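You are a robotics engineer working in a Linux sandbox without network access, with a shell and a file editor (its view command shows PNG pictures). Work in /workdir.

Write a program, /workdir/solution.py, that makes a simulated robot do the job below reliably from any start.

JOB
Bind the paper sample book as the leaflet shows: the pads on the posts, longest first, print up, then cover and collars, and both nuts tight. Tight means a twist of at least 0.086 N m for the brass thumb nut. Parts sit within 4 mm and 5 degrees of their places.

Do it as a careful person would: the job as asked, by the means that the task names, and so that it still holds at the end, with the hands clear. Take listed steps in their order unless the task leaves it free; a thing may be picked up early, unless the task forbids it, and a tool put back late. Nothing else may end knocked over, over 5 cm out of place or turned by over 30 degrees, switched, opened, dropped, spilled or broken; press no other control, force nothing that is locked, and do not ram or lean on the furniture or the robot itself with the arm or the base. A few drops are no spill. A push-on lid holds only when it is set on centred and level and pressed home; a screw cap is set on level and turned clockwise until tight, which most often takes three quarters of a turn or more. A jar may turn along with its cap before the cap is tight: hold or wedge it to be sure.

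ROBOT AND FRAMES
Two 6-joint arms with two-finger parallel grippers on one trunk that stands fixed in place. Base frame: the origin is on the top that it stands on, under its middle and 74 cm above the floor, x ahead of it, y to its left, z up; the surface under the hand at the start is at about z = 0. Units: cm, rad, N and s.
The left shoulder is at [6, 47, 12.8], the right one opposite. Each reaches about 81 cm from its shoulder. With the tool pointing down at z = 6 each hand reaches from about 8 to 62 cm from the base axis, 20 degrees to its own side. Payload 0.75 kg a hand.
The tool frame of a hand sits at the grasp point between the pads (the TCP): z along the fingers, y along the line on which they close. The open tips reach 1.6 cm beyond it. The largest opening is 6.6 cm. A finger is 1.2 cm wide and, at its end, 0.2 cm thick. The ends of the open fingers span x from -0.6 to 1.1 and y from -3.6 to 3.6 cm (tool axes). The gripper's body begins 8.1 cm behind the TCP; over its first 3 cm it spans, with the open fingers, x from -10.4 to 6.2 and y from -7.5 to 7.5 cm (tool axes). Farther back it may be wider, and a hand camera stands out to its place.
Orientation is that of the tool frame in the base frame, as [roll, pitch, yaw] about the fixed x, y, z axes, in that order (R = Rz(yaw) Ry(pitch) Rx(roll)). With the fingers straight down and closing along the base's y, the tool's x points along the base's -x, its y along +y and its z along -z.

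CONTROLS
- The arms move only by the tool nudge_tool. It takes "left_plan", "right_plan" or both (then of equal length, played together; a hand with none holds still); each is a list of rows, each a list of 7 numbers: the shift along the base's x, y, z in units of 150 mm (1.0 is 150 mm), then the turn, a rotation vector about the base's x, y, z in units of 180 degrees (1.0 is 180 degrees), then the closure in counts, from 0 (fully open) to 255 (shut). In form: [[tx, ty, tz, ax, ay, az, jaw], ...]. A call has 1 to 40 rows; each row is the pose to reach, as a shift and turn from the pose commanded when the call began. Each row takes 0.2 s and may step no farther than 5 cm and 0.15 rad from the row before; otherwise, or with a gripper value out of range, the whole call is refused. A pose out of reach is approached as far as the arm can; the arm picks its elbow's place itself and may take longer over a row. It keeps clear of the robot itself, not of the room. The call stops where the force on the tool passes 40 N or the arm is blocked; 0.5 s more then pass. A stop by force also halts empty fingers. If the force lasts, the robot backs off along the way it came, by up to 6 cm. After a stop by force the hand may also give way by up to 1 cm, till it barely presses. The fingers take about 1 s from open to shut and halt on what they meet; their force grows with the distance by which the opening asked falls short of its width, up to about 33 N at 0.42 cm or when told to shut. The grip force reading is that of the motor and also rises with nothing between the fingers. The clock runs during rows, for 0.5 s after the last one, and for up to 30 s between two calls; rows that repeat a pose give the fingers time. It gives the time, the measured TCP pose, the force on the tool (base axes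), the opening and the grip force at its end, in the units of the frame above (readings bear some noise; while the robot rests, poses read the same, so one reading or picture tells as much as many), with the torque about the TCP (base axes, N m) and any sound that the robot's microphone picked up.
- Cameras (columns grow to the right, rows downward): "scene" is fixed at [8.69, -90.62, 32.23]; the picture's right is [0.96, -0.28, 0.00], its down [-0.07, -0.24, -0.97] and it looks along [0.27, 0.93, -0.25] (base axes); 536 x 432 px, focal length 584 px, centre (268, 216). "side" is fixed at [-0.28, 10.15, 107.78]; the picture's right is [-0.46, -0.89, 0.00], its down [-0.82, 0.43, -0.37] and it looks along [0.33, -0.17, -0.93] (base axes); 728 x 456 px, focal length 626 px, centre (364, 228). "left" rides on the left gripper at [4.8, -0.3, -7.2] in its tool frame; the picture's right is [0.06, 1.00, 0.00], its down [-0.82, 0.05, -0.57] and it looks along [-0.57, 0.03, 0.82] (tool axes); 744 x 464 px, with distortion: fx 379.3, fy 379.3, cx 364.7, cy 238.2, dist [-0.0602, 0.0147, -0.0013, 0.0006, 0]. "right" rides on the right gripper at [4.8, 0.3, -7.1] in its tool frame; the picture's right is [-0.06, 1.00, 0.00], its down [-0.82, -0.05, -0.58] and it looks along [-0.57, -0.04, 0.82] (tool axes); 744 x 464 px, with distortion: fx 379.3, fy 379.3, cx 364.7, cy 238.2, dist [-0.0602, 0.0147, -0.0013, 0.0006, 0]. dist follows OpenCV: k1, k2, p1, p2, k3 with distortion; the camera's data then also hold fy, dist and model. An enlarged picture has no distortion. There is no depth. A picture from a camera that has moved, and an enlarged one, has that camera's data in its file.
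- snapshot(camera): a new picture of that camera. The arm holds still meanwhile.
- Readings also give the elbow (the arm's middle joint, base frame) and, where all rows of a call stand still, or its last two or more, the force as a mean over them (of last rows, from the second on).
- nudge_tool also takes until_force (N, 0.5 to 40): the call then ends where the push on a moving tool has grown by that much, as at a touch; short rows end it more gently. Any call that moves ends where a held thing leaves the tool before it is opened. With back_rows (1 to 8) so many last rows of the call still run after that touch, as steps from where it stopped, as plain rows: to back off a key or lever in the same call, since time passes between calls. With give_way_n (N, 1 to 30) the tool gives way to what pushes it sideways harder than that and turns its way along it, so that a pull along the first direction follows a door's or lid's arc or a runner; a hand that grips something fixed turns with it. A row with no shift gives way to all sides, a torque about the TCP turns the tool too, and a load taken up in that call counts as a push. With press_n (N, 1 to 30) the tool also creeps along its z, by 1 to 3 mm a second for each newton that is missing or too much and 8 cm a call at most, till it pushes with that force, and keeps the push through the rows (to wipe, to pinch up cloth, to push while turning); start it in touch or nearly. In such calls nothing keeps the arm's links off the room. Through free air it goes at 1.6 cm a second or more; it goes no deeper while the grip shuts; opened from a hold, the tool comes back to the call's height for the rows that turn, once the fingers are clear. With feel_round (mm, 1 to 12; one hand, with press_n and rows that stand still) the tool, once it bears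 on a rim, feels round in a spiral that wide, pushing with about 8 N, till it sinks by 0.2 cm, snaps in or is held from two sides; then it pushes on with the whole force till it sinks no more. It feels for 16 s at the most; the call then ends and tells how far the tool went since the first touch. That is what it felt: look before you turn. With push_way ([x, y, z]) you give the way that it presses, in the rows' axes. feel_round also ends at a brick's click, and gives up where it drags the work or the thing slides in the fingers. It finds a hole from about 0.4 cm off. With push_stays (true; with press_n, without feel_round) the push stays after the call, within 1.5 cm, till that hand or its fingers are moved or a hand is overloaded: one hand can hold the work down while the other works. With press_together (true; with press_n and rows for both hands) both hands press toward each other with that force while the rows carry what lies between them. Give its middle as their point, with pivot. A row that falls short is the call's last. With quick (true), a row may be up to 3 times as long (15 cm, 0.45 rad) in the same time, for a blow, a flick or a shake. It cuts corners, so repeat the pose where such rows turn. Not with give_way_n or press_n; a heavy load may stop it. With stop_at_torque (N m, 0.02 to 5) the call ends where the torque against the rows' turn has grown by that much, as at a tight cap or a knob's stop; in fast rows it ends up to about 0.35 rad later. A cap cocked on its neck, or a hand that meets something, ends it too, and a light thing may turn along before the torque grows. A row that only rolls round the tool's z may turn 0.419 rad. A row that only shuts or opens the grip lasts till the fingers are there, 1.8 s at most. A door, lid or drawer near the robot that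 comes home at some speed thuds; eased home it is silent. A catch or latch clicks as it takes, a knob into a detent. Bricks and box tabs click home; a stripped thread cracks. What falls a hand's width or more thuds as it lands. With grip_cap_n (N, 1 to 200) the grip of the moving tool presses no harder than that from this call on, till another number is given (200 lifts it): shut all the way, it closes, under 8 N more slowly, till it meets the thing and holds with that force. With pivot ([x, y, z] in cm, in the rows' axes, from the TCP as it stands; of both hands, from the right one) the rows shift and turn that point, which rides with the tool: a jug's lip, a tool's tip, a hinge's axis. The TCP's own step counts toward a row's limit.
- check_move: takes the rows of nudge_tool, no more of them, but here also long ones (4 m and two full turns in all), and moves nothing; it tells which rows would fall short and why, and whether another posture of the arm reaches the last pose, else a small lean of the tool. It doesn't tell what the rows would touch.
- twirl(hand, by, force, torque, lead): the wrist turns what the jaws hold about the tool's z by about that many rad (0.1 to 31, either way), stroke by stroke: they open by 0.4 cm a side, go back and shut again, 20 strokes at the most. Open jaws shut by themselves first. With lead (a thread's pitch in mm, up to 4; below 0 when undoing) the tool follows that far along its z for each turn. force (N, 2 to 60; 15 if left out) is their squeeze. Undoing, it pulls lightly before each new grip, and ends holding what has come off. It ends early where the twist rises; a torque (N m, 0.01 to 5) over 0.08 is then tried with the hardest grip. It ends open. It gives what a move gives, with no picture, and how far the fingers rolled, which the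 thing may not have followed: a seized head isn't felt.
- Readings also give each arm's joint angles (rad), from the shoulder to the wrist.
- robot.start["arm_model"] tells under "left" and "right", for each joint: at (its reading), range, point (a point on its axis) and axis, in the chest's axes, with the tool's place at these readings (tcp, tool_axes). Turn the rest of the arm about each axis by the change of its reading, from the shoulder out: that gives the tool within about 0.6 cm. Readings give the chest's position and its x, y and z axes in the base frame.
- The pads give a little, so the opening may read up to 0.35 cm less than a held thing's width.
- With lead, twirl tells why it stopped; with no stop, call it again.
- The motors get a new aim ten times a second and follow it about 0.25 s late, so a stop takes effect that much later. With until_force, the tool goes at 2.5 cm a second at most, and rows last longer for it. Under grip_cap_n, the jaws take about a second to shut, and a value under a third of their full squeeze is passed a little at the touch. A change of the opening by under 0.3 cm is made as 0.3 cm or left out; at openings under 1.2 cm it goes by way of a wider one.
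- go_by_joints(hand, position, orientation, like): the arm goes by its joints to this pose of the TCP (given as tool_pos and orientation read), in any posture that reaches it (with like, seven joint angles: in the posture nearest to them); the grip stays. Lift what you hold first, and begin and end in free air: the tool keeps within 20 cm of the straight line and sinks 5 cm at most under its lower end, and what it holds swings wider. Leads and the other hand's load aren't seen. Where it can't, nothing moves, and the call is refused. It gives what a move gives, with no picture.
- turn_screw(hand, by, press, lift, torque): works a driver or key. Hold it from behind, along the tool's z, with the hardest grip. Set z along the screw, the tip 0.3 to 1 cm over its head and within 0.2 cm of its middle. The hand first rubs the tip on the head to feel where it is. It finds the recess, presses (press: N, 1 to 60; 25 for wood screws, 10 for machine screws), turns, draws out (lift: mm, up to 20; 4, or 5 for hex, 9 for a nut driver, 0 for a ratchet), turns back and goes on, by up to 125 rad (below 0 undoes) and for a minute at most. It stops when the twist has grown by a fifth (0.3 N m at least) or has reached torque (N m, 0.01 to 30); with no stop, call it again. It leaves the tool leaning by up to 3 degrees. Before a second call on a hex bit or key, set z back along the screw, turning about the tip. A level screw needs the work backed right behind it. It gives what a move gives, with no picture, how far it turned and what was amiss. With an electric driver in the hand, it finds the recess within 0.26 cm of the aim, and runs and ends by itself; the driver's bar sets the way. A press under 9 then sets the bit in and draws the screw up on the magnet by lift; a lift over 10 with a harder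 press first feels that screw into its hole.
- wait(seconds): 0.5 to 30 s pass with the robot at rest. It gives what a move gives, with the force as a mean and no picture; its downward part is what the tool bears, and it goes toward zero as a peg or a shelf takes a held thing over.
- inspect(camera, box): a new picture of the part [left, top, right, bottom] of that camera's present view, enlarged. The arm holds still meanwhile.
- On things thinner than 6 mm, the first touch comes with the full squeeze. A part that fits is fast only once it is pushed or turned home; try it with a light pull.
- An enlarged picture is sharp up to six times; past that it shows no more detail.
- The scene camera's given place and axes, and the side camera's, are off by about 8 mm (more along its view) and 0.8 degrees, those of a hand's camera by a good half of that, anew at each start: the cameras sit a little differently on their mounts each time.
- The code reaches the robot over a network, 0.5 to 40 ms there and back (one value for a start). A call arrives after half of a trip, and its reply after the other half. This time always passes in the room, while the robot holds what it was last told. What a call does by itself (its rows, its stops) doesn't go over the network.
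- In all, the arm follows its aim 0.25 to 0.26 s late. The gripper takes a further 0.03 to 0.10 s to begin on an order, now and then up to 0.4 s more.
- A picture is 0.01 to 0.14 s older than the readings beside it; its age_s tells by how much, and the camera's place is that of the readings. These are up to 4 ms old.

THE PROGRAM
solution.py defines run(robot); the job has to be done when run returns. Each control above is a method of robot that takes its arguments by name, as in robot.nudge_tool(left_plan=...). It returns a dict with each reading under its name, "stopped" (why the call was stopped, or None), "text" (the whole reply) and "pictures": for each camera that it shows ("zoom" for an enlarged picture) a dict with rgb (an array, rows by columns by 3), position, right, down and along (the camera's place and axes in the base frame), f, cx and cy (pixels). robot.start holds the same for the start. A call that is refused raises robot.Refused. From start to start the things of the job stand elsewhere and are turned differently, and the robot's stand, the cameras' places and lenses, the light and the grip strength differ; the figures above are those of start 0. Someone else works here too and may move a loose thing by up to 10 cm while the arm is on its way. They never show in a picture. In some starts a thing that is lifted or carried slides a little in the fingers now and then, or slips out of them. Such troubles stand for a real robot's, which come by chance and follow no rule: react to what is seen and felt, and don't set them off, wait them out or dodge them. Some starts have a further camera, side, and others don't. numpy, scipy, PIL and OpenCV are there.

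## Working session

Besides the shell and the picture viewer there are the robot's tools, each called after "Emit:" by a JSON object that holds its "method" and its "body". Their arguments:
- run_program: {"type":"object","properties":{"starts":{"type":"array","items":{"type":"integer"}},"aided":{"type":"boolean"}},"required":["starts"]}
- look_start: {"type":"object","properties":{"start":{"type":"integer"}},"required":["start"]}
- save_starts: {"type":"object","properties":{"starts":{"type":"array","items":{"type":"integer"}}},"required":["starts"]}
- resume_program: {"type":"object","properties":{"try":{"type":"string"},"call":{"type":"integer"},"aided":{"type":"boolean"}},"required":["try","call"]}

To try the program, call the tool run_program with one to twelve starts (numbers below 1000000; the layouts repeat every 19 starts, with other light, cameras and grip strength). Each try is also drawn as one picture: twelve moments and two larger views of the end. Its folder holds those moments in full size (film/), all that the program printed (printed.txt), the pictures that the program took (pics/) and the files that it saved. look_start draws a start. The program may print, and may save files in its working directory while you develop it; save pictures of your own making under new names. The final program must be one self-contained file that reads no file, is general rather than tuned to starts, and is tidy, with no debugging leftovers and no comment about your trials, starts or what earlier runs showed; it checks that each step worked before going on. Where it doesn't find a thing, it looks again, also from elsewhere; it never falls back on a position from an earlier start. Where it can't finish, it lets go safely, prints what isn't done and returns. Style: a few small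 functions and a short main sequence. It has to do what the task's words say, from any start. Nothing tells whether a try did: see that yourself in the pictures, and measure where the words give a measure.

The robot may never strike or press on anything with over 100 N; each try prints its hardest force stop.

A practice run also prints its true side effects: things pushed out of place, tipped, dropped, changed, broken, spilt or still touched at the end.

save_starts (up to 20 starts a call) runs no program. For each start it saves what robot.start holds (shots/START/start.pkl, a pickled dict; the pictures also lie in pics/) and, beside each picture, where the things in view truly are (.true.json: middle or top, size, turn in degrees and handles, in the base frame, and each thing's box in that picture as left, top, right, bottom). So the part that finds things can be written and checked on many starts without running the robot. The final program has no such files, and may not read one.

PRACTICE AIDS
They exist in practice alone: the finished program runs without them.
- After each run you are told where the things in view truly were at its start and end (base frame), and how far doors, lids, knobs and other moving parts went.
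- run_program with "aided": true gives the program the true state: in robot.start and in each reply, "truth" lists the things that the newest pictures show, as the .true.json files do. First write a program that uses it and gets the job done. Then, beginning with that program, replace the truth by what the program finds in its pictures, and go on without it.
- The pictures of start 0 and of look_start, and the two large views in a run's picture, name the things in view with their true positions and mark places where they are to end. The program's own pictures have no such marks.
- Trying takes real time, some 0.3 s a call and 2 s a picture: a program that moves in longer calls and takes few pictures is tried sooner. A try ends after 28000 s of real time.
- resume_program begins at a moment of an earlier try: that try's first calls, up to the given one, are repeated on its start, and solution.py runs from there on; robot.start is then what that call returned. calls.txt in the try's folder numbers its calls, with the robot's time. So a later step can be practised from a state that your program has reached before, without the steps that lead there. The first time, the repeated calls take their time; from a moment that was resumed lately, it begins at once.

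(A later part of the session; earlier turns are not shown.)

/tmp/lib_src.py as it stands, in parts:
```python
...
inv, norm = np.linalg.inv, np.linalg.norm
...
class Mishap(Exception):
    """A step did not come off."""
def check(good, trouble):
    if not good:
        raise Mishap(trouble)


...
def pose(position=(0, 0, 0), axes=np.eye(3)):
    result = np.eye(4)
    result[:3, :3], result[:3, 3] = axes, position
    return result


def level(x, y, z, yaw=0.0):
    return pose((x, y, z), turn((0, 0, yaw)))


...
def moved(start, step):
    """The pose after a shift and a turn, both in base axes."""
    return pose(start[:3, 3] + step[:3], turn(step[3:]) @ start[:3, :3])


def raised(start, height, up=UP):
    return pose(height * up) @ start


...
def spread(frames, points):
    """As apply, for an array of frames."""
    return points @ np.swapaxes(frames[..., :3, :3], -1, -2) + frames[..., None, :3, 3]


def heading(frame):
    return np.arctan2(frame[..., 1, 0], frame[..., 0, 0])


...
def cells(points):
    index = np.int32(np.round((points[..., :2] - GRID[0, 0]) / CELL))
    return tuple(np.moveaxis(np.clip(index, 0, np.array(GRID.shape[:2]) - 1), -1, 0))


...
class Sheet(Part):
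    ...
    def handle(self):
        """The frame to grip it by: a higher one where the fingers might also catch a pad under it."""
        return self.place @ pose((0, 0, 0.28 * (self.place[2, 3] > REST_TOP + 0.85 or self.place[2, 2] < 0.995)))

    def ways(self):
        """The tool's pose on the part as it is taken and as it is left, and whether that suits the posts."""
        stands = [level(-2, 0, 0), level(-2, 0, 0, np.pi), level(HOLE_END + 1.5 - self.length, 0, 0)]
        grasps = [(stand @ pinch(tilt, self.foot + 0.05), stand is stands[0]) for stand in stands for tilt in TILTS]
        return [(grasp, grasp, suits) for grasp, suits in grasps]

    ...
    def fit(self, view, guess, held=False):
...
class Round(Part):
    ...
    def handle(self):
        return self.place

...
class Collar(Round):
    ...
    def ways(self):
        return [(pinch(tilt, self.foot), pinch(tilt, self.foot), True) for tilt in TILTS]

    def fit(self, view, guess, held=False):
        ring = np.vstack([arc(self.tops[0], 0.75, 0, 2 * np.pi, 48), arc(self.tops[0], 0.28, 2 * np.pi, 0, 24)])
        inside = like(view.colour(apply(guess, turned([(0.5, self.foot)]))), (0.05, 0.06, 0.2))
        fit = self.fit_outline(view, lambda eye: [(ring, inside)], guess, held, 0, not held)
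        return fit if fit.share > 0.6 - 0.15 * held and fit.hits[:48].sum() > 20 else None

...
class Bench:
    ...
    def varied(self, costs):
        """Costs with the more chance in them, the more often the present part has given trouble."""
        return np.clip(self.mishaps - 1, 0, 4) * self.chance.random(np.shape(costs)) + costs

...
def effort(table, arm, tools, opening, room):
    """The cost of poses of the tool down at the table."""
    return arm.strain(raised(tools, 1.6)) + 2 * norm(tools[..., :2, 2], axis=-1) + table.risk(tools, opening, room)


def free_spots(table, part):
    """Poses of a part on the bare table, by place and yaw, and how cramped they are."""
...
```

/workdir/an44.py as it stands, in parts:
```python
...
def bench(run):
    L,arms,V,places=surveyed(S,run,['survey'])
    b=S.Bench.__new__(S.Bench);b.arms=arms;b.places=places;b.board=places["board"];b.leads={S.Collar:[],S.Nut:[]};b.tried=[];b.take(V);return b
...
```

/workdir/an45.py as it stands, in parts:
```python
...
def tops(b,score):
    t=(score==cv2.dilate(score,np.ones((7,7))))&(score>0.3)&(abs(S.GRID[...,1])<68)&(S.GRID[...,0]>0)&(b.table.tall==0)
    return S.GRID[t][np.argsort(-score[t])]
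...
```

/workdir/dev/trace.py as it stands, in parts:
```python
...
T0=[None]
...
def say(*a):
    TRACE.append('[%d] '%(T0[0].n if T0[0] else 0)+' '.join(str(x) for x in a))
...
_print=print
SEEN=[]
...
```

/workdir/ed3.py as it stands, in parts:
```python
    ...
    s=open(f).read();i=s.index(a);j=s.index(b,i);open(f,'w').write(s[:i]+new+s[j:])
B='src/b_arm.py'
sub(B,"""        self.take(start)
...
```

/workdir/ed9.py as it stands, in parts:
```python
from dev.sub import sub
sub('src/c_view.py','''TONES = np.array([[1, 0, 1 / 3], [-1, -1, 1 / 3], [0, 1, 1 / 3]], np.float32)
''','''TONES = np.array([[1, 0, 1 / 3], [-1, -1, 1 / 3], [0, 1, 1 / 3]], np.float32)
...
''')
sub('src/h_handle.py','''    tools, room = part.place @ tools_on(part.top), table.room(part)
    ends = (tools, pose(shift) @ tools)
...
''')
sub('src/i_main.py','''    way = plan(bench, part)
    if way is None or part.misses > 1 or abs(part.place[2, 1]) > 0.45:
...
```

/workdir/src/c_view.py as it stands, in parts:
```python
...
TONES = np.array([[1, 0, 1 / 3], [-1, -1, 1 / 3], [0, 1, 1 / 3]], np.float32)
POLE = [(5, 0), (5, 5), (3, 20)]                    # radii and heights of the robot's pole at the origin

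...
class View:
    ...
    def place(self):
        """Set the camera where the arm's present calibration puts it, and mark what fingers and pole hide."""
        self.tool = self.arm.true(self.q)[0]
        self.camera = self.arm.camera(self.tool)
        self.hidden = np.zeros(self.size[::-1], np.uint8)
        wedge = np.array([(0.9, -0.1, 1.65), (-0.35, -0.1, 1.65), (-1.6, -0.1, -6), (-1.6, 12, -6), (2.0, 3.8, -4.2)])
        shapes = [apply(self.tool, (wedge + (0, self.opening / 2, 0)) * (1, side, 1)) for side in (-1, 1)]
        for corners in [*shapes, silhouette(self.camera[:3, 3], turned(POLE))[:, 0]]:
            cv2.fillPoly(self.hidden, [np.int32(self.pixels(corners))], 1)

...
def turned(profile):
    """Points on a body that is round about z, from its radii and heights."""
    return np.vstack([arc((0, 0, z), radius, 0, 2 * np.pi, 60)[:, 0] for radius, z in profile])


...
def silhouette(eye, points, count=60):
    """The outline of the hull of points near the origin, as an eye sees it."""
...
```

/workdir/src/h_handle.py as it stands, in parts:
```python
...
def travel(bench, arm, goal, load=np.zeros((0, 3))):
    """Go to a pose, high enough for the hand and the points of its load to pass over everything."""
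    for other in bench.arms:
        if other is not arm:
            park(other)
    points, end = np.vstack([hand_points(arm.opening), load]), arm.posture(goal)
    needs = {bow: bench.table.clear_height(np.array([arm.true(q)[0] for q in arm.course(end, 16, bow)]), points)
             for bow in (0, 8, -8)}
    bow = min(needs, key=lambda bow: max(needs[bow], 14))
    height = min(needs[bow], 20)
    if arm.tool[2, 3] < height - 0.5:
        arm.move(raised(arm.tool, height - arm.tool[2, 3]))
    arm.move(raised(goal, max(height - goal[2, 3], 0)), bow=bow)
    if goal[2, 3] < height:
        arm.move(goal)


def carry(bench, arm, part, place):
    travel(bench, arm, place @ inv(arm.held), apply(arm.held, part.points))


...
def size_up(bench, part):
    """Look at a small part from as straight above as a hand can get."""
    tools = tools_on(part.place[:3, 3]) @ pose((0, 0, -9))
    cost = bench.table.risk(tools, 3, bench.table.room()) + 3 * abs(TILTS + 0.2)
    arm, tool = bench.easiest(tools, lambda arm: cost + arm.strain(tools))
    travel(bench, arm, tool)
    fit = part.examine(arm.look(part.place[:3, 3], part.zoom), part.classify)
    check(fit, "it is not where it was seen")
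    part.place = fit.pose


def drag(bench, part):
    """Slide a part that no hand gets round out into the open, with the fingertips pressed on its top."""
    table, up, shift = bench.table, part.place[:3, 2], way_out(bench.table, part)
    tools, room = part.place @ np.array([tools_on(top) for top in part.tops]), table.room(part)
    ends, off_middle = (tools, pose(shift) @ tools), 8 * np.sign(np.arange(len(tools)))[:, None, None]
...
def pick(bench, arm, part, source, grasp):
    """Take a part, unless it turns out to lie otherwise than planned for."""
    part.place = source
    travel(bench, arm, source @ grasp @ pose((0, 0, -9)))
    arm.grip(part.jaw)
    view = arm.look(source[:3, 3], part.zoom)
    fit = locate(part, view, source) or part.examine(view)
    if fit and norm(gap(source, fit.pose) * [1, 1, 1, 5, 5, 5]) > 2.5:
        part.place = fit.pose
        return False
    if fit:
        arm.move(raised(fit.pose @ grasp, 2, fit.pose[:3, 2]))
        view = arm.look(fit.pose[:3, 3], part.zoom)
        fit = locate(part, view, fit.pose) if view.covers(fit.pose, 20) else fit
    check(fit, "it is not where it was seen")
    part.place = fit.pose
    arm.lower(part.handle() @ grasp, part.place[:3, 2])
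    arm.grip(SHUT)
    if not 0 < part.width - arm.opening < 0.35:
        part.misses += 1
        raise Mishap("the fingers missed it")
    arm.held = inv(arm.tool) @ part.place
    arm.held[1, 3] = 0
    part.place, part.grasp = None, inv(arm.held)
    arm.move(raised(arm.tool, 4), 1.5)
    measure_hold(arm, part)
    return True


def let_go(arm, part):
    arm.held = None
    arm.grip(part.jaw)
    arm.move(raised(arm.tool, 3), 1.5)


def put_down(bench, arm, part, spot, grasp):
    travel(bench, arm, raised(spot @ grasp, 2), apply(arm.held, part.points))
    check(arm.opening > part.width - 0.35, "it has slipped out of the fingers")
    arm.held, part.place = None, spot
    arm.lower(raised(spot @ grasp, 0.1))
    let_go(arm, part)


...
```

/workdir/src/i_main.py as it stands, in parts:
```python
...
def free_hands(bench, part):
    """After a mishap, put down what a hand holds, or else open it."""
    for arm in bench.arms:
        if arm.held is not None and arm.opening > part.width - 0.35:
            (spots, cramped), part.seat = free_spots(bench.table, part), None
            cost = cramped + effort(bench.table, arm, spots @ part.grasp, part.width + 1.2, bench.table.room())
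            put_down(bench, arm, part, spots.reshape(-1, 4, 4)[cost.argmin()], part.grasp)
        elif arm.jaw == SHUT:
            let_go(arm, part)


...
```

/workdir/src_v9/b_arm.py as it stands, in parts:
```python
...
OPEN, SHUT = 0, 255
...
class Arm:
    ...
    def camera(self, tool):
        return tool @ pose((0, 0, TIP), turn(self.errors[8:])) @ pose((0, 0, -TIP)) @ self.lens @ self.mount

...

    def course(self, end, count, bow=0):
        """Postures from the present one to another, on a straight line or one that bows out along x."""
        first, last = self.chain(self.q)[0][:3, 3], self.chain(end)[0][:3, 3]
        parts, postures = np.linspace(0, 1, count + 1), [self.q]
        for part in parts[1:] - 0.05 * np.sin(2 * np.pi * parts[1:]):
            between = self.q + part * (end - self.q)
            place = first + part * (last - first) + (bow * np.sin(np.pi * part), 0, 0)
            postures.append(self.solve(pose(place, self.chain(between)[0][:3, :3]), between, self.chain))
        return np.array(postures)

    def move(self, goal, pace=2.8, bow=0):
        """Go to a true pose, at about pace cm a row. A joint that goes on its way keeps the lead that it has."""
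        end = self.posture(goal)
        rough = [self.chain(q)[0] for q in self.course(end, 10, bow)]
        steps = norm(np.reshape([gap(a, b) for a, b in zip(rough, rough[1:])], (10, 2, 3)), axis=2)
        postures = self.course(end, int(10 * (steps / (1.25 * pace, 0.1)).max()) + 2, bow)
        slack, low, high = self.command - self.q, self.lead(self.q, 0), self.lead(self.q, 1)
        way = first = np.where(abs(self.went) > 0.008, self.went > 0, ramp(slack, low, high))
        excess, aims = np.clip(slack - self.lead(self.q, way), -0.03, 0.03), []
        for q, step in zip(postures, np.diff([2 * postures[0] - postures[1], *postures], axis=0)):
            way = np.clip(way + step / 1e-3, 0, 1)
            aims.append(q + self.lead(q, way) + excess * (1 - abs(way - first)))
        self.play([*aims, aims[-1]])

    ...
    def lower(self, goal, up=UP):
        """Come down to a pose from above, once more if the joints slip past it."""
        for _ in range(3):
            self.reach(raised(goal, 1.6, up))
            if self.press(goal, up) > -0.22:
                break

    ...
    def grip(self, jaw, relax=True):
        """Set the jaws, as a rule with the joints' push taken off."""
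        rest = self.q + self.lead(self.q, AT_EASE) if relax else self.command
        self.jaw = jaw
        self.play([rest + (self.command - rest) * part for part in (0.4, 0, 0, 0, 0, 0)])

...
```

View /workdir/v.png

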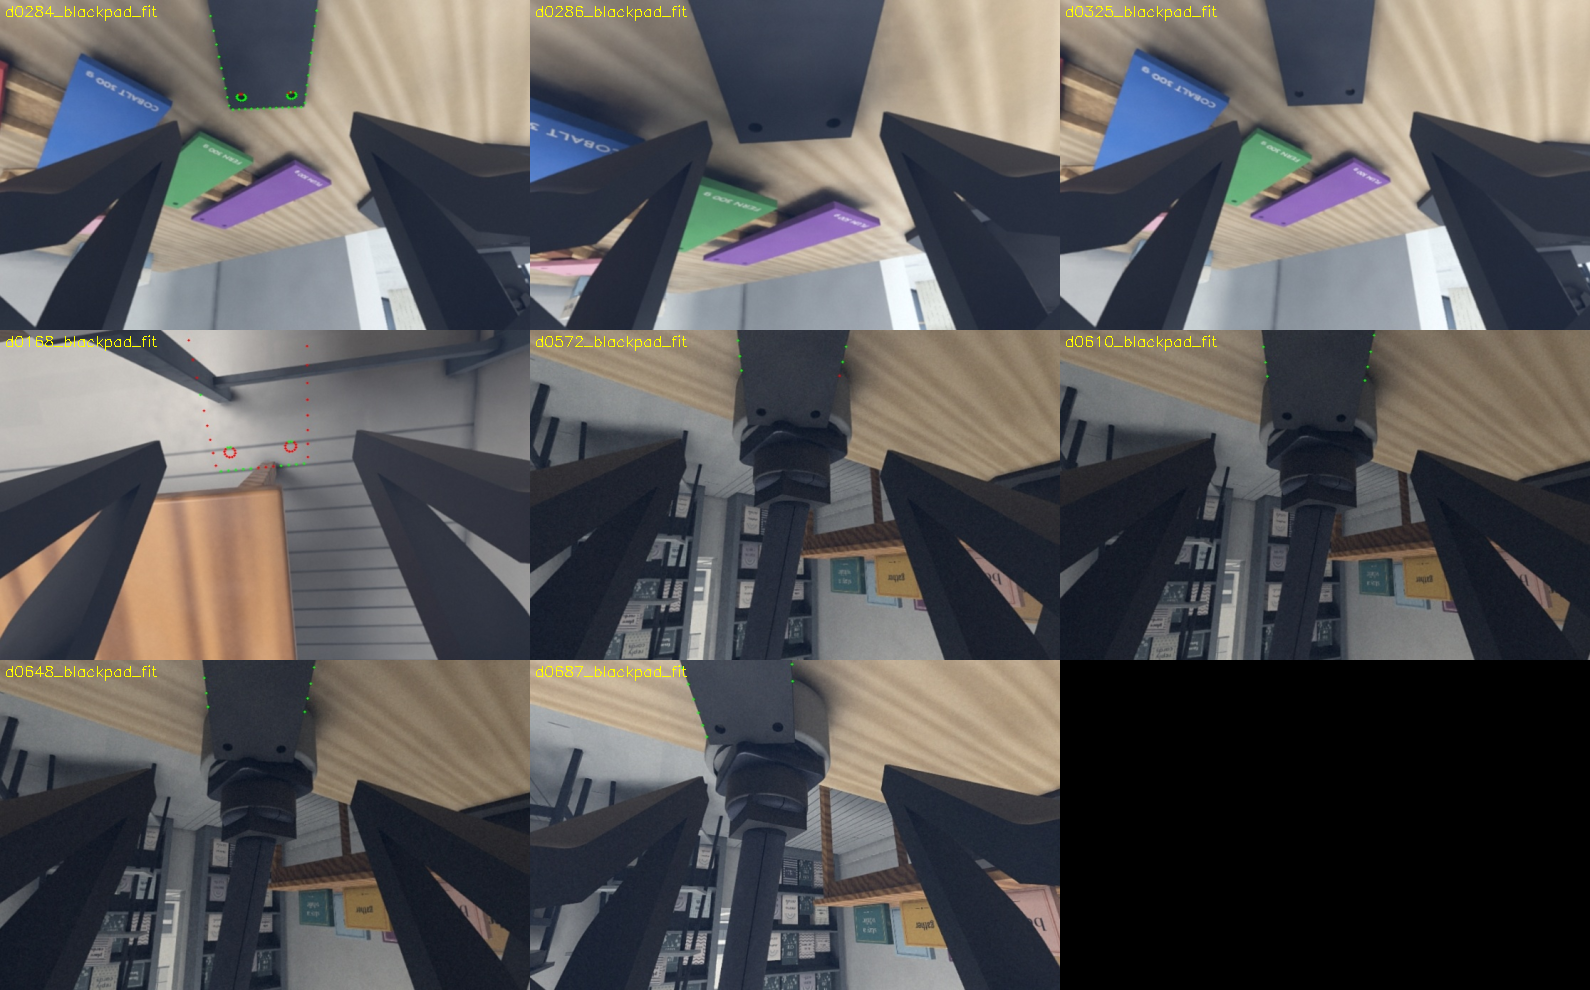

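```bash
cd /workdir && cat > ed10.py <<'E'
from dev.sub import sub
sub('src/c_view.py','''POLE = [(5, 0), (5, 5), (3, 20)] ''','''POLE = [(5, 0), (5, 5), (3, 60)] ''')
sub('src/c_view.py','''        for corners in [*shapes, silhouette(self.camera[:3, 3], turned(POLE))[:, 0]]:
''','''        pole = silhouette(self.camera[:3, 3], turned(np.minimum(POLE, self.camera[2, 3] - 3)))
        for corners in [*shapes, pole[:, 0]]:
''')
sub('src/b_arm.py','''    def course(self, end, count, bow=0):
        """Postures from the present one to another, on a straight line or one that bows out along x."""''',
'''    def course(self, end, count, bow=(0, 0)):
        """Postures from the present one to another, on a line that bows out so far along x and y."""''')
sub('src/b_arm.py','''+ (bow * np.sin(np.pi * part), 0, 0)''','''+ np.sin(np.pi * part) * np.r_[bow, 0]''')
sub('src/b_arm.py','''pace=2.8, bow=0):''','''pace=2.8, bow=(0, 0)):''')
sub('src/h_handle.py','''             for bow in (0, 8, -8)}
    bow = min(needs, key=lambda bow: max(needs[bow], 14))
''','''             for bow in BOWS}
    bow = min(needs, key=lambda bow: max(needs[bow], 14) + 4 * (norm(bow) > 10))
''')
sub('src/h_handle.py','''in N m
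''','''in N m
BOWS = [(0, 0), (8, 0), (-8, 0), (10, 10), (10, -10), (16, 0), (0, 14), (0, -14)]
''')
sub('src/h_handle.py','''    check(fit, "it is not where it was seen")
    part.place = fit.pose
    arm.lower(part.handle() @ grasp, part.place[:3, 2])
    arm.grip(SHUT)
    if not 0 < part.width - arm.opening < 0.35:
        part.misses += 1
        raise Mishap("the fingers missed it")
''','''    check(fit, "it is not where it was seen")
    part.place = fit.pose
    arm.lower(part.handle() @ grasp, part.place[:3, 2])
    arm.grip(SHUT)
    check(0 < part.width - arm.opening < 0.35, "the fingers missed it")
''')
sub('src/h_handle.py','''    part.place = source
    travel(''','''    part.place, part.misses = source, part.misses + 1
    travel(''')
sub('src/h_handle.py','''    part.place, part.grasp = None, inv(arm.held)
''','''    part.place, part.grasp, part.misses = None, inv(arm.held), 0
''')
sub('src/i_main.py','''            put_down(bench, arm, part, spots.reshape(-1, 4, 4)[cost.argmin()], part.grasp)''',
'''            put_down(bench, arm, part, spots.reshape(-1, 4, 4)[bench.varied(cost).argmin()], part.grasp)''')
E
python ed10.py; cat > dev/pole.py <<'E'
"""act as the other worker: slide a pad from a hand-over spot to near or under the pole"""
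RNG=[None];COUNT=[0]
_leaflet=leaflet
def leaflet():
    s=T0[0].start;RNG[0]=np.random.default_rng(int(abs(s['left_tool_pos'][0]*1e4+s['right_tool_pos'][1]*1e2))+SEED)
    P=_leaflet();return [P[RNG[0].choice([0,0,1,1,2,3,4,6,7,8])]]
_attempt=attempt
def attempt(name,tries,*a): return _attempt(name,tries*3 if tries>10 else tries,*a)
def thread(bench,arm,part,seat):
    g=RNG[0];T=bench.table
    carry(bench,arm,part,arm.board@pose((-4,0,9)))
    COUNT[0]+=1;_print('[%d] at the posts'%arm.robot.n);say('ATPOSTS')
    if COUNT[0]>CYCLES or arm.robot.n>MAXCALLS:
        free_hands(bench,part);raise KeyboardInterrupt
    room=T.room(types.SimpleNamespace(place=LASTPLACE[0],points=part.points))
    spots,cramped=free_spots(T,part);cost=(cramped+effort(T,arm,spots@part.grasp,6.8,T.room())).ravel();spots=spots.reshape(-1,4,4)
    mid=pose(part.tops[0]);good=spots[(cost<4.5)&((spots@mid)[:,0,3]<17)]
    for _ in range(6000):
        spot=good[g.integers(len(good))];a=g.uniform(0,2*np.pi);shift=g.uniform(6,10)*np.array([np.cos(a),np.sin(a),0]);dy=g.uniform(-.6,.6)
        path=[moved(spot@mid,np.r_[shift*t,0,0,dy*t])@inv(mid) for t in (.25,.5,.75,1)]
        P=spread(np.array(path),part.points);R=norm(P[...,:2],axis=-1)
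        if R[-1].min()>(3.5 if COUNT[0]%2 else 7) or P[-1,:,0].min()<-7: continue
        if not (room[cells(P)]>0.4)[(R>7)&(P[...,0]>1)].all(): continue
        choices=[(effort(T,a,np.array([spot,*path])@w[0],6.8,room+9).max(),a,w[0]) for a in bench.arms for w in part.ways()[:5]+part.ways()[10:]]
        c,worker,grasp=min(choices,key=lambda c:c[0])
        if c<7: break
    else: raise KeyboardInterrupt
    put_down(bench,arm,part,spot,part.grasp);part.place=None
    travel(bench,worker,spot@grasp@pose((0,0,-6)));worker.grip(OPEN)
    worker.lower(raised(spot@grasp,0.15));worker.grip(SHUT)
    for p in path: worker.move(raised(p@grasp,0.3),1.2)
    let_go(worker,part);bench.mishaps=-1;part.misses=0;LASTPLACE[0]=path[-1];SEEN.clear()
    raise Mishap('MOVED to %s %d, nearest %.1f'%(path[-1][:2,3].round(1),np.degrees(heading(path[-1])),R[-1].min()))
import types
LASTPLACE=[level(-9,0,0)]
_pick=pick
def pick(bench,arm,part,source,grasp):
    LASTPLACE[0]=source;return _pick(bench,arm,part,source,grasp)
CYCLES,MAXCALLS,SEED=4,560,0
E
./mk.sh dev/pole.py; grep -n "misses" src/*.py
```

```text
src/f_parts.py:40:        self.seats, self.misses = seats, 0
src/h_handle.py:69:    part.place, part.misses = None, 0
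src/h_handle.py:74:    part.place, part.misses = source, part.misses + 1
src/h_handle.py:93:    part.place, part.grasp, part.misses = None, inv(arm.held), 0
src/i_main.py:16:    if way is None or under_pole or part.misses > 1 or abs(part.place[2, 1]) > 0.45:
```

Emit:
{"method": "run_program", "body": {"starts": [169,152,153,156,158,162,166,165,159,161], "aided": true}}

```text
start 169: the program ran to its end; ended at 744 s after 410 calls; force stops 0; side effects: none; picture: runs/043_start169/film.png
truly, at the start (base frame, cm): black sample pad middle [30.8, -51.5, 1.7], turned -93.0 degrees; purple sample pad middle [23.1, 32.0, 1.7], turned -93.0 degrees; blue sample pad middle [22.1, 14.8, 1.7], turned -93.0 degrees; teal sample pad middle [31.6, -34.3, 1.7], turned -93.0 degrees; green sample pad middle [22.6, 23.4, 1.7], turned -93.0 degrees; yellow sample pad middle [32.0, -25.7, 1.7], turned -93.0 degrees; orange sample pad middle [31.2, -42.9, 1.7], turned -93.0 degrees; red sample pad middle [21.6, 6.2, 1.7], turned -93.0 degrees; pink sample pad middle [37.5, 21.3, 1.7], turned -71.0 degrees; leather cover middle [40.2, 13.1, 1.7], turned -71.0 degrees; steel collar middle [26.7, -1.7, 0.3], turned -157.0 degrees; steel collar middle [51.0, -9.1, 0.3], turned -11.0 degrees; brass thumb nut middle [52.2, 1.2, 0.6], turned -108.0 degrees; brass thumb nut middle [17.5, -20.2, 0.6], turned -106.0 degrees; ribbed rest middle [31.4, -38.6, 0.7], turned -93.0 degrees; peg board middle [47.0, -32.0, 0.7], turned -90.0 degrees
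truly, at the end (base frame, cm): black sample pad middle [38.5, 1.6, 0.3], turned -105.0 degrees; purple sample pad middle [23.1, 32.0, 1.7], turned -93.0 degrees; blue sample pad middle [22.1, 14.8, 1.7], turned -93.0 degrees; teal sample pad middle [31.6, -34.3, 1.7], turned -93.0 degrees; green sample pad middle [22.6, 23.4, 1.7], turned -93.0 degrees; yellow sample pad middle [32.0, -25.7, 1.7], turned -93.0 degrees; orange sample pad middle [31.2, -42.9, 1.7], turned -93.0 degrees; red sample pad middle [21.6, 6.2, 1.7], turned -93.0 degrees; pink sample pad middle [37.5, 21.3, 1.7], turned -71.0 degrees; leather cover middle [40.2, 13.1, 1.7], turned -71.0 degrees; steel collar middle [26.7, -1.7, 0.3], turned -157.0 degrees; steel collar middle [51.0, -9.1, 0.3], turned -11.0 degrees; brass thumb nut middle [52.2, 1.2, 0.6], turned -108.0 degrees; brass thumb nut middle [17.5, -20.2, 0.6], turned -106.0 degrees; back board middle [31.3, -10.0, 4.4], turned -90.0 degrees; ribbed rest middle [38.9, 17.2, 0.7], turned -71.0 degrees
[50] at the posts
[71] black pad: MOVED to [7.7 7.6] 60, nearest 0.2
[107] black pad: it is nowhere to be seen
[141] black pad: it is nowhere to be seen
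[235] at the posts
[256] black pad: MOVED to [ 3.7 -1.2] 90, nearest 0.9
[352] at the posts
[352] black pad: high <= 0
[375] at the posts
[375] black pad: high <= 0
[400] at the posts
stuck

start 152: the program ran to its end; ended at 993 s after 528 calls; force stops 0; side effects: none; picture: runs/043_start152/film.png
truly, at the start (base frame, cm): black sample pad middle [32.1, -36.9, 1.7], turned -86.0 degrees; purple sample pad middle [35.9, 43.1, 1.7], turned -106.0 degrees; blue sample pad middle [31.2, 26.6, 1.7], turned -106.0 degrees; teal sample pad middle [30.9, -19.7, 1.7], turned -86.0 degrees; green sample pad middle [33.5, 34.9, 1.7], turned -106.0 degrees; yellow sample pad middle [30.3, -11.2, 1.7], turned -86.0 degrees; orange sample pad middle [31.5, -28.3, 1.7], turned -86.0 degrees; red sample pad middle [28.8, 18.3, 1.7], turned -106.0 degrees; pink sample pad middle [46.6, 23.0, 1.7], turned -90.0 degrees; leather cover middle [46.7, 14.4, 1.7], turned -90.0 degrees; steel collar middle [46.6, -6.0, 0.3], turned -32.0 degrees; brass thumb nut middle [50.4, -6.5, 0.6], turned -52.0 degrees; brass thumb nut middle [41.0, -45.2, 0.6], turned -133.0 degrees; back board middle [31.3, 0.0, 4.4], turned -90.0 degrees; ribbed rest middle [46.6, 18.7, 0.7], turned -90.0 degrees; ribbed rest middle [31.2, -24.0, 0.7], turned -86.0 degrees
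truly, at the end (base frame, cm): black sample pad middle [32.1, -36.9, 1.7], turned -86.0 degrees; purple sample pad middle [11.6, 7.9, 0.3], turned -1.0 degrees; blue sample pad middle [31.2, 26.6, 1.7], turned -106.0 degrees; teal sample pad middle [30.9, -19.7, 1.7], turned -86.0 degrees; green sample pad middle [33.5, 34.9, 1.7], turned -106.0 degrees; yellow sample pad middle [30.3, -11.2, 1.7], turned -86.0 degrees; orange sample pad middle [31.5, -28.3, 1.7], turned -86.0 degrees; red sample pad middle [28.8, 18.3, 1.7], turned -106.0 degrees; pink sample pad middle [46.6, 23.0, 1.7], turned -90.0 degrees; leather cover middle [46.7, 14.4, 1.7], turned -90.0 degrees; steel collar middle [46.6, -6.0, 0.3], turned -32.0 degrees; steel collar middle [15.8, -6.3, 0.3], turned -169.0 degrees; brass thumb nut middle [50.4, -6.5, 0.6], turned -52.0 degrees; brass thumb nut middle [41.0, -45.2, 0.6], turned -133.0 degrees; back board middle [31.3, 0.0, 4.4], turned -90.0 degrees; ribbed rest middle [32.3, 30.7, 0.7], turned -106.0 degrees
[50] at the posts
[70] purple pad: MOVED to [2.1 3.5] -83, nearest 2.0
[184] at the posts
[209] purple pad: MOVED to [  0.6 -16.5] -115, nearest 4.9
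[261] at the posts
[282] purple pad: MOVED to [3.6 1.1] -94, nearest 0.7
[397] at the posts
[421] purple pad: MOVED to [ 2.9 -6.2] 68, nearest 4.1
[518] at the posts
stuck

start 153: the program ran to its end; ended at 1090 s after 572 calls; force stops 0; side effects: none; picture: runs/043_start153/film.png
truly, at the start (base frame, cm): black sample pad middle [20.6, -28.1, 1.7], turned -97.0 degrees; purple sample pad middle [32.0, 50.0, 1.7], turned -90.0 degrees; blue sample pad middle [32.1, 32.8, 1.7], turned -90.0 degrees; teal sample pad middle [22.6, -11.1, 1.7], turned -97.0 degrees; green sample pad middle [32.0, 41.4, 1.7], turned -90.0 degrees; yellow sample pad middle [23.6, -2.5, 1.7], turned -97.0 degrees; orange sample pad middle [21.6, -19.6, 1.7], turned -97.0 degrees; red sample pad middle [32.2, 24.2, 1.7], turned -90.0 degrees; pink sample pad middle [48.6, 34.9, 1.7], turned -88.0 degrees; leather cover middle [48.9, 26.3, 1.7], turned -88.0 degrees; steel collar middle [33.7, 17.2, 0.3], turned -4.0 degrees; steel collar middle [34.2, -6.7, 0.3], turned -125.0 degrees; brass thumb nut middle [49.0, 13.4, 0.6], turned 18.0 degrees; brass thumb nut middle [43.5, -26.0, 0.6], turned 104.0 degrees; back board middle [31.3, 10.0, 4.4], turned -90.0 degrees; ribbed rest middle [22.1, -15.3, 0.7], turned -97.0 degrees
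truly, at the end (base frame, cm): black sample pad middle [9.7, -7.5, 0.3], turned 164.0 degrees; purple sample pad middle [32.0, 50.0, 1.7], turned -90.0 degrees; blue sample pad middle [32.1, 32.8, 1.7], turned -90.0 degrees; teal sample pad middle [22.6, -11.1, 1.7], turned -97.0 degrees; green sample pad middle [32.0, 41.4, 1.7], turned -90.0 degrees; yellow sample pad middle [23.6, -2.5, 1.7], turned -97.0 degrees; orange sample pad middle [21.6, -19.6, 1.7], turned -97.0 degrees; red sample pad middle [32.2, 24.2, 1.7], turned -90.0 degrees; pink sample pad middle [48.6, 34.9, 1.7], turned -88.0 degrees; leather cover middle [48.9, 26.3, 1.7], turned -88.0 degrees; steel collar middle [34.2, -6.7, 0.3], turned -125.0 degrees; brass thumb nut middle [49.0, 13.4, 0.6], turned 18.0 degrees; brass thumb nut middle [43.5, -26.0, 0.6], turned 104.0 degrees; ribbed rest middle [22.1, -15.3, 0.7], turned -97.0 degrees; back board middle [31.3, 10.0, 4.4], turned -90.0 degrees; peg board middle [47.0, -12.0, 0.7], turned -90.0 degrees
[74] at the posts
[94] black pad: MOVED to [4.5 1.6] -102, nearest 1.9
[190] at the posts
[212] black pad: MOVED to [ -1.  -12.7] -137, nearest 6.0
[254] black pad: the arm fell short
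[257] black pad: the arm fell short
[447] at the posts
[467] black pad: MOVED to [-2.7  5.1] -123, nearest 2.8
[562] at the posts
stuck

start 156: the program ran to its end; ended at 984 s after 538 calls; force stops 0; side effects: none; picture: runs/043_start156/film.png
truly, at the start (base frame, cm): black sample pad middle [30.4, -48.9, 1.7], turned -93.0 degrees; purple sample pad middle [24.5, 30.8, 1.7], turned -81.0 degrees; blue sample pad middle [27.3, 13.8, 1.7], turned -81.0 degrees; teal sample pad middle [31.3, -31.7, 1.7], turned -93.0 degrees; green sample pad middle [25.9, 22.3, 1.7], turned -81.0 degrees; yellow sample pad middle [31.7, -23.1, 1.7], turned -93.0 degrees; orange sample pad middle [30.8, -40.3, 1.7], turned -93.0 degrees; red sample pad middle [28.7, 5.4, 1.7], turned -81.0 degrees; pink sample pad middle [47.5, 22.4, 1.7], turned -126.0 degrees; leather cover middle [42.4, 15.5, 1.7], turned -126.0 degrees; steel collar middle [50.5, -53.9, 0.3], turned -6.0 degrees; steel collar middle [43.7, -1.2, 0.3], turned -132.0 degrees; brass thumb nut middle [21.2, -22.5, 0.6], turned 53.0 degrees; brass thumb nut middle [40.5, -38.4, 0.6], turned -167.0 degrees; ribbed rest middle [31.1, -36.0, 0.7], turned -93.0 degrees; peg board middle [47.0, -32.0, 0.7], turned -90.0 degrees
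truly, at the end (base frame, cm): black sample pad middle [30.5, -48.9, 1.7], turned -93.0 degrees; purple sample pad middle [24.5, 30.8, 1.7], turned -81.0 degrees; blue sample pad middle [27.3, 13.8, 1.7], turned -81.0 degrees; teal sample pad middle [31.3, -31.7, 1.7], turned -93.0 degrees; green sample pad middle [25.9, 22.3, 1.7], turned -81.0 degrees; yellow sample pad middle [31.8, -23.1, 1.7], turned -93.0 degrees; orange sample pad middle [8.7, -13.1, 0.3], turned -45.0 degrees; red sample pad middle [28.7, 5.4, 1.7], turned -81.0 degrees; pink sample pad middle [47.5, 22.4, 1.7], turned -126.0 degrees; leather cover middle [42.4, 15.5, 1.7], turned -126.0 degrees; steel collar middle [50.5, -53.9, 0.3], turned -6.0 degrees; steel collar middle [43.7, -1.2, 0.3], turned -132.0 degrees; brass thumb nut middle [21.2, -22.5, 0.6], turned 53.0 degrees; brass thumb nut middle [40.5, -38.4, 0.6], turned -167.0 degrees; back board middle [31.3, -10.0, 4.4], turned -90.0 degrees; ribbed rest middle [31.1, -36.0, 0.7], turned -93.0 degrees
[52] at the posts
[74] orange pad: MOVED to [6.1 7.9] 26, nearest 1.6
[172] at the posts
[192] orange pad: MOVED to [ 6.1 -6.7] 59, nearest 6.0
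[233] orange pad: it is not where it was seen
[286] at the posts
[313] orange pad: MOVED to [8.8 4.5] 21, nearest 1.0
[412] at the posts
[432] orange pad: MOVED to [13.9 -1.4] -25, nearest 3.8
[531] at the posts
stuck

start 158: the program ran to its end; ended at 1027 s after 539 calls; force stops 0; side effects: none; picture: runs/043_start158/film.png
truly, at the start (base frame, cm): black sample pad middle [29.2, -27.1, 1.7], turned -65.0 degrees; purple sample pad middle [28.5, 50.5, 1.7], turned -97.0 degrees; blue sample pad middle [26.5, 33.4, 1.7], turned -97.0 degrees; teal sample pad middle [21.9, -11.5, 1.7], turned -65.0 degrees; green sample pad middle [27.5, 41.9, 1.7], turned -97.0 degrees; yellow sample pad middle [18.3, -3.7, 1.7], turned -65.0 degrees; orange sample pad middle [25.5, -19.3, 1.7], turned -65.0 degrees; red sample pad middle [25.4, 24.9, 1.7], turned -97.0 degrees; pink sample pad middle [44.9, 27.9, 1.7], turned -57.0 degrees; leather cover middle [49.6, 20.7, 1.7], turned -57.0 degrees; steel collar middle [38.6, -10.6, 0.3], turned 171.0 degrees; steel collar middle [38.6, -0.1, 0.3], turned 6.0 degrees; brass thumb nut middle [48.7, 7.9, 0.6], turned -162.0 degrees; brass thumb nut middle [49.1, -10.1, 1.4], turned -40.0 degrees; back board middle [31.3, 10.0, 4.4], turned -90.0 degrees; ribbed rest middle [23.7, -15.4, 0.7], turned -65.0 degrees
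truly, at the end (base frame, cm): black sample pad middle [29.2, -27.0, 1.7], turned -65.0 degrees; purple sample pad middle [28.5, 50.5, 1.7], turned -97.0 degrees; blue sample pad middle [26.5, 33.4, 1.7], turned -97.0 degrees; teal sample pad middle [21.9, -11.4, 1.7], turned -65.0 degrees; green sample pad middle [27.5, 41.9, 1.7], turned -97.0 degrees; yellow sample pad middle [18.2, -3.6, 1.7], turned -65.0 degrees; orange sample pad middle [13.4, 23.7, 0.3], turned -150.0 degrees; red sample pad middle [25.4, 24.9, 1.7], turned -97.0 degrees; pink sample pad middle [44.9, 27.9, 1.7], turned -57.0 degrees; leather cover middle [49.6, 20.7, 1.7], turned -57.0 degrees; steel collar middle [38.6, -10.6, 0.3], turned 171.0 degrees; steel collar middle [38.6, -0.1, 0.3], turned 6.0 degrees; brass thumb nut middle [48.7, 7.9, 0.6], turned -162.0 degrees; brass thumb nut middle [49.1, -10.1, 1.4], turned -40.0 degrees; ribbed rest middle [27.0, 37.7, 0.7], turned -97.0 degrees; back board middle [31.3, 10.0, 4.4], turned -90.0 degrees
[72] at the posts
[92] orange pad: MOVED to [6.  0.1] -98, nearest 3.2
[188] at the posts
[213] orange pad: MOVED to [ 7.6 -9.8] -47, nearest 2.8
[309] at the posts
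[329] orange pad: MOVED to [2.8 2.4] -146, nearest 2.5
[423] at the posts
[443] orange pad: MOVED to [11.3 11.1] 22, nearest 5.8
[484] orange pad: it is not where it was seen
[532] at the posts
stuck

start 162: the program ran to its end; ended at 992 s after 535 calls; force stops 0; side effects: none; picture: runs/043_start162/film.png
truly, at the start (base frame, cm): black sample pad middle [29.7, -47.5, 1.7], turned -92.0 degrees; purple sample pad middle [25.6, 38.4, 1.7], turned -85.0 degrees; blue sample pad middle [27.1, 21.3, 1.7], turned -85.0 degrees; teal sample pad middle [30.3, -30.3, 1.7], turned -92.0 degrees; green sample pad middle [26.3, 29.8, 1.7], turned -85.0 degrees; yellow sample pad middle [30.6, -21.7, 1.7], turned -92.0 degrees; orange sample pad middle [30.0, -38.9, 1.7], turned -92.0 degrees; red sample pad middle [27.8, 12.7, 1.7], turned -85.0 degrees; pink sample pad middle [47.5, 23.7, 1.7], turned -106.0 degrees; leather cover middle [45.2, 15.4, 1.7], turned -106.0 degrees; steel collar middle [48.2, -1.9, 0.3], turned 160.0 degrees; steel collar middle [38.5, 8.2, 0.3], turned -104.0 degrees; brass thumb nut middle [50.4, -10.3, 0.6], turned -175.0 degrees; brass thumb nut middle [23.7, -12.4, 0.6], turned -66.0 degrees; ribbed rest middle [26.7, 25.5, 0.7], turned -85.0 degrees; reply card pack middle [67.0, 40.0, 4.5], turned -83.0 degrees
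truly, at the end (base frame, cm): black sample pad middle [29.7, -47.5, 1.7], turned -92.0 degrees; purple sample pad middle [25.6, 38.4, 1.7], turned -85.0 degrees; blue sample pad middle [27.1, 21.3, 1.7], turned -85.0 degrees; teal sample pad middle [11.6, -21.0, 0.3], turned -45.0 degrees; green sample pad middle [26.3, 29.8, 1.7], turned -85.0 degrees; yellow sample pad middle [30.6, -21.7, 1.7], turned -92.0 degrees; orange sample pad middle [30.0, -38.9, 1.7], turned -92.0 degrees; red sample pad middle [27.8, 12.7, 1.7], turned -85.0 degrees; pink sample pad middle [47.5, 23.7, 1.7], turned -106.0 degrees; leather cover middle [45.2, 15.4, 1.7], turned -106.0 degrees; steel collar middle [48.2, -1.9, 0.3], turned 160.0 degrees; steel collar middle [38.5, 8.2, 0.3], turned -104.0 degrees; brass thumb nut middle [50.4, -10.3, 0.6], turned -175.0 degrees; brass thumb nut middle [23.7, -12.4, 0.6], turned -66.0 degrees; back board middle [31.3, -5.0, 4.4], turned -90.0 degrees; ribbed rest middle [30.2, -34.6, 0.7], turned -92.0 degrees
[50] at the posts
[71] teal pad: MOVED to [ 4.2 -1.7] 87, nearest 1.5
[165] at the posts
[189] teal pad: MOVED to [13.7  2.8] -27, nearest 6.0
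[242] at the posts
[264] teal pad: MOVED to [15.3 -1.6] 1, nearest 1.3
[361] at the posts
[385] teal pad: MOVED to [15.7 -2.4] -11, nearest 1.7
[527] at the posts
stuck

start 166: the program ran to its end; ended at 1146 s after 625 calls; force stops 0; side effects: none; picture: runs/043_start166/film.png
truly, at the start (base frame, cm): black sample pad middle [27.5, -39.7, 1.7], turned -96.0 degrees; purple sample pad middle [23.9, 36.8, 1.7], turned -72.0 degrees; blue sample pad middle [29.1, 20.4, 1.7], turned -72.0 degrees; teal sample pad middle [29.4, -22.6, 1.7], turned -96.0 degrees; green sample pad middle [26.5, 28.6, 1.7], turned -72.0 degrees; yellow sample pad middle [30.3, -14.1, 1.7], turned -96.0 degrees; orange sample pad middle [28.4, -31.2, 1.7], turned -96.0 degrees; red sample pad middle [31.7, 12.2, 1.7], turned -72.0 degrees; pink sample pad middle [44.7, 20.7, 1.7], turned -95.0 degrees; leather cover middle [43.9, 12.1, 1.7], turned -95.0 degrees; steel collar middle [43.1, -8.8, 0.3], turned 44.0 degrees; steel collar middle [52.1, 6.3, 0.3], turned 34.0 degrees; brass thumb nut middle [27.3, -7.4, 0.6], turned -165.0 degrees; brass thumb nut middle [35.0, -6.6, 0.6], turned 114.0 degrees; back board middle [31.3, 0.0, 4.4], turned -90.0 degrees; ribbed rest middle [28.9, -26.9, 0.7], turned -96.0 degrees
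truly, at the end (base frame, cm): black sample pad middle [39.7, -43.7, 0.3], turned -29.0 degrees; purple sample pad middle [23.9, 36.8, 1.7], turned -72.0 degrees; blue sample pad middle [29.1, 20.4, 1.7], turned -72.0 degrees; teal sample pad middle [29.4, -22.6, 1.7], turned -96.0 degrees; green sample pad middle [26.5, 28.6, 1.7], turned -72.0 degrees; yellow sample pad middle [30.3, -14.1, 1.7], turned -96.0 degrees; orange sample pad middle [28.4, -31.2, 1.7], turned -96.0 degrees; red sample pad middle [31.7, 12.2, 1.7], turned -72.0 degrees; pink sample pad middle [44.7, 20.7, 1.7], turned -95.0 degrees; leather cover middle [43.9, 12.1, 1.7], turned -95.0 degrees; steel collar middle [43.1, -8.8, 0.3], turned 44.0 degrees; steel collar middle [52.1, 6.3, 0.3], turned 34.0 degrees; brass thumb nut middle [27.3, -7.4, 0.6], turned -165.0 degrees; brass thumb nut middle [35.0, -6.6, 0.6], turned 114.0 degrees; peg board middle [47.0, -22.0, 0.7], turned -90.0 degrees; ribbed rest middle [28.9, -26.9, 0.7], turned -96.0 degrees
[50] at the posts
[73] black pad: MOVED to [ 5.2 13.2] 70, nearest 0.7
[109] black pad: it is nowhere to be seen
[143] black pad: it is nowhere to be seen
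[180] black pad: the arm fell short
[284] black pad: no hand can get at it
[525] at the posts
[547] black pad: MOVED to [ 5.2 -7.7] 77, nearest 6.6
[618] at the posts
stuck

start 165: the program ran to its end; ended at 1102 s after 592 calls; force stops 0; side effects: none; picture: runs/043_start165/film.png
truly, at the start (base frame, cm): black sample pad middle [17.9, -29.0, 1.7], turned -102.0 degrees; purple sample pad middle [25.0, 48.9, 1.7], turned -104.0 degrees; blue sample pad middle [20.9, 32.2, 1.7], turned -104.0 degrees; teal sample pad middle [21.4, -12.2, 1.7], turned -102.0 degrees; green sample pad middle [22.9, 40.5, 1.7], turned -104.0 degrees; yellow sample pad middle [23.2, -3.8, 1.7], turned -102.0 degrees; orange sample pad middle [19.7, -20.6, 1.7], turned -102.0 degrees; red sample pad middle [18.9, 23.8, 1.7], turned -104.0 degrees; pink sample pad middle [47.5, 38.8, 1.7], turned -110.0 degrees; leather cover middle [44.6, 30.7, 1.7], turned -110.0 degrees; steel collar middle [45.4, 20.6, 0.3], turned 37.0 degrees; steel collar middle [55.1, -24.0, 0.3], turned -133.0 degrees; brass thumb nut middle [36.8, -23.1, 0.6], turned -117.0 degrees; brass thumb nut middle [33.9, -17.4, 0.6], turned -140.0 degrees; back board middle [31.3, 10.0, 4.4], turned -90.0 degrees; peg board middle [47.0, -12.0, 0.7], turned -90.0 degrees
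truly, at the end (base frame, cm): black sample pad middle [17.9, -29.1, 1.7], turned -102.0 degrees; purple sample pad middle [25.0, 48.9, 1.7], turned -104.0 degrees; blue sample pad middle [20.9, 32.2, 1.7], turned -104.0 degrees; teal sample pad middle [21.4, -12.3, 1.7], turned -102.0 degrees; green sample pad middle [22.9, 40.5, 1.7], turned -104.0 degrees; yellow sample pad middle [23.2, -3.8, 1.7], turned -102.0 degrees; orange sample pad middle [8.9, 13.4, 0.3], turned -135.0 degrees; red sample pad middle [18.9, 23.8, 1.7], turned -104.0 degrees; pink sample pad middle [47.5, 38.8, 1.7], turned -110.0 degrees; leather cover middle [44.6, 30.7, 1.7], turned -110.0 degrees; steel collar middle [45.4, 20.6, 0.3], turned 37.0 degrees; steel collar middle [55.1, -24.0, 0.3], turned -133.0 degrees; brass thumb nut middle [36.8, -23.1, 0.6], turned -117.0 degrees; brass thumb nut middle [33.9, -17.4, 0.6], turned -140.0 degrees; back board middle [31.3, 10.0, 4.4], turned -90.0 degrees; ribbed rest middle [21.9, 36.4, 0.7], turned -104.0 degrees
[73] at the posts
[93] orange pad: MOVED to [ 5.9 -1.8] -94, nearest 3.2
[211] at the posts
[233] orange pad: MOVED to [ 0.8 -4.9] 80, nearest 3.7
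[353] at the posts
[373] orange pad: MOVED to [2.5 0.9] -95, nearest 0.4
[487] at the posts
[508] orange pad: MOVED to [ 7.1 -5.2] 36, nearest 5.6
[585] at the posts
stuck

start 159: the program ran to its end; ended at 394 s after 210 calls; force stops 0; side effects: wj pad black is still touched; picture: runs/043_start159/film.png
truly, at the start (base frame, cm): black sample pad middle [28.2, -51.5, 1.7], turned -98.0 degrees; purple sample pad middle [15.2, 29.8, 1.7], turned -76.0 degrees; blue sample pad middle [19.2, 13.1, 1.7], turned -76.0 degrees; teal sample pad middle [30.5, -34.5, 1.7], turned -98.0 degrees; green sample pad middle [17.2, 21.5, 1.7], turned -76.0 degrees; yellow sample pad middle [31.7, -26.0, 1.7], turned -98.0 degrees; orange sample pad middle [29.4, -43.0, 1.7], turned -98.0 degrees; red sample pad middle [21.2, 4.8, 1.7], turned -76.0 degrees; pink sample pad middle [44.9, 16.8, 1.7], turned -107.0 degrees; leather cover middle [42.3, 8.6, 1.7], turned -107.0 degrees; steel collar middle [21.1, -25.4, 0.3], turned -178.0 degrees; steel collar middle [52.8, -28.6, 0.3], turned 144.0 degrees; brass thumb nut middle [41.3, -26.2, 0.6], turned -142.0 degrees; brass thumb nut middle [51.8, -23.4, 0.6], turned -60.0 degrees; ribbed rest middle [29.9, -38.8, 0.7], turned -98.0 degrees; reply card pack middle [67.0, 35.0, 4.5], turned -83.0 degrees
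truly, at the end (base frame, cm): black sample pad middle [27.6, -10.0, 9.5], turned -90.0 degrees; purple sample pad middle [15.2, 29.8, 1.7], turned -76.0 degrees; blue sample pad middle [19.2, 13.1, 1.7], turned -76.0 degrees; teal sample pad middle [30.5, -34.5, 1.7], turned -98.0 degrees; green sample pad middle [17.2, 21.5, 1.7], turned -76.0 degrees; yellow sample pad middle [31.7, -26.0, 1.7], turned -98.0 degrees; orange sample pad middle [29.4, -43.0, 1.7], turned -98.0 degrees; red sample pad middle [21.2, 4.8, 1.7], turned -76.0 degrees; pink sample pad middle [44.9, 16.8, 1.7], turned -107.0 degrees; leather cover middle [42.3, 8.6, 1.7], turned -107.0 degrees; steel collar middle [21.1, -25.4, 0.3], turned -178.0 degrees; steel collar middle [52.8, -28.6, 0.3], turned 144.0 degrees; brass thumb nut middle [41.3, -26.2, 0.6], turned -142.0 degrees; brass thumb nut middle [51.8, -23.4, 0.6], turned -60.0 degrees; back board middle [31.3, -10.0, 4.4], turned -90.0 degrees; ribbed rest middle [43.6, 12.7, 0.7], turned -107.0 degrees
[50] at the posts
[70] black pad: MOVED to [  8.9 -15.5] -57, nearest 1.2
[210] at the posts
stuck

start 161: the program ran to its end; ended at 1080 s after 573 calls; force stops 0; side effects: none; picture: runs/043_start161/film.png
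truly, at the start (base frame, cm): black sample pad middle [24.9, -29.6, 1.7], turned -97.0 degrees; purple sample pad middle [24.8, 48.0, 1.7], turned -88.0 degrees; blue sample pad middle [25.5, 30.8, 1.7], turned -88.0 degrees; teal sample pad middle [26.9, -12.6, 1.7], turned -97.0 degrees; green sample pad middle [25.2, 39.4, 1.7], turned -88.0 degrees; yellow sample pad middle [27.9, -4.0, 1.7], turned -97.0 degrees; orange sample pad middle [25.9, -21.1, 1.7], turned -97.0 degrees; red sample pad middle [25.9, 22.2, 1.7], turned -88.0 degrees; pink sample pad middle [45.9, 35.6, 1.7], turned -102.0 degrees; leather cover middle [44.2, 27.1, 1.7], turned -102.0 degrees; steel collar middle [38.1, -31.3, 0.3], turned 58.0 degrees; steel collar middle [48.5, 7.7, 0.3], turned -34.0 degrees; brass thumb nut middle [43.0, -25.5, 0.6], turned -162.0 degrees; brass thumb nut middle [32.9, 3.3, 0.6], turned 54.0 degrees; back board middle [31.3, 10.0, 4.4], turned -90.0 degrees; ribbed rest middle [26.4, -16.8, 0.7], turned -97.0 degrees
truly, at the end (base frame, cm): black sample pad middle [24.9, -29.6, 1.7], turned -97.0 degrees; purple sample pad middle [24.8, 48.0, 1.7], turned -88.0 degrees; blue sample pad middle [25.5, 30.8, 1.7], turned -88.0 degrees; teal sample pad middle [8.6, 16.5, 0.3], turned -165.0 degrees; green sample pad middle [25.2, 39.4, 1.7], turned -88.0 degrees; yellow sample pad middle [27.9, -4.0, 1.7], turned -97.0 degrees; orange sample pad middle [25.9, -21.1, 1.7], turned -97.0 degrees; red sample pad middle [25.9, 22.2, 1.7], turned -88.0 degrees; pink sample pad middle [45.9, 35.6, 1.7], turned -102.0 degrees; leather cover middle [44.2, 27.1, 1.7], turned -102.0 degrees; steel collar middle [38.1, -31.3, 0.3], turned 58.0 degrees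; steel collar middle [48.5, 7.7, 0.3], turned -34.0 degrees; brass thumb nut middle [43.0, -25.5, 0.6], turned -162.0 degrees; brass thumb nut middle [32.9, 3.3, 0.6], turned 54.0 degrees; back board middle [31.3, 10.0, 4.4], turned -90.0 degrees; ribbed rest middle [25.3, 35.1, 0.7], turned -88.0 degrees
[70] at the posts
[91] teal pad: MOVED to [9.7 0.2] -17, nearest 0.4
[191] at the posts
[212] teal pad: MOVED to [5.7 0.9] 79, nearest 2.7
[331] at the posts
[351] teal pad: MOVED to [3.  3.6] -108, nearest 3.4
[447] at the posts
[473] teal pad: MOVED to [14.2 -0.4] 21, nearest 2.8
[566] at the posts
stuck
```

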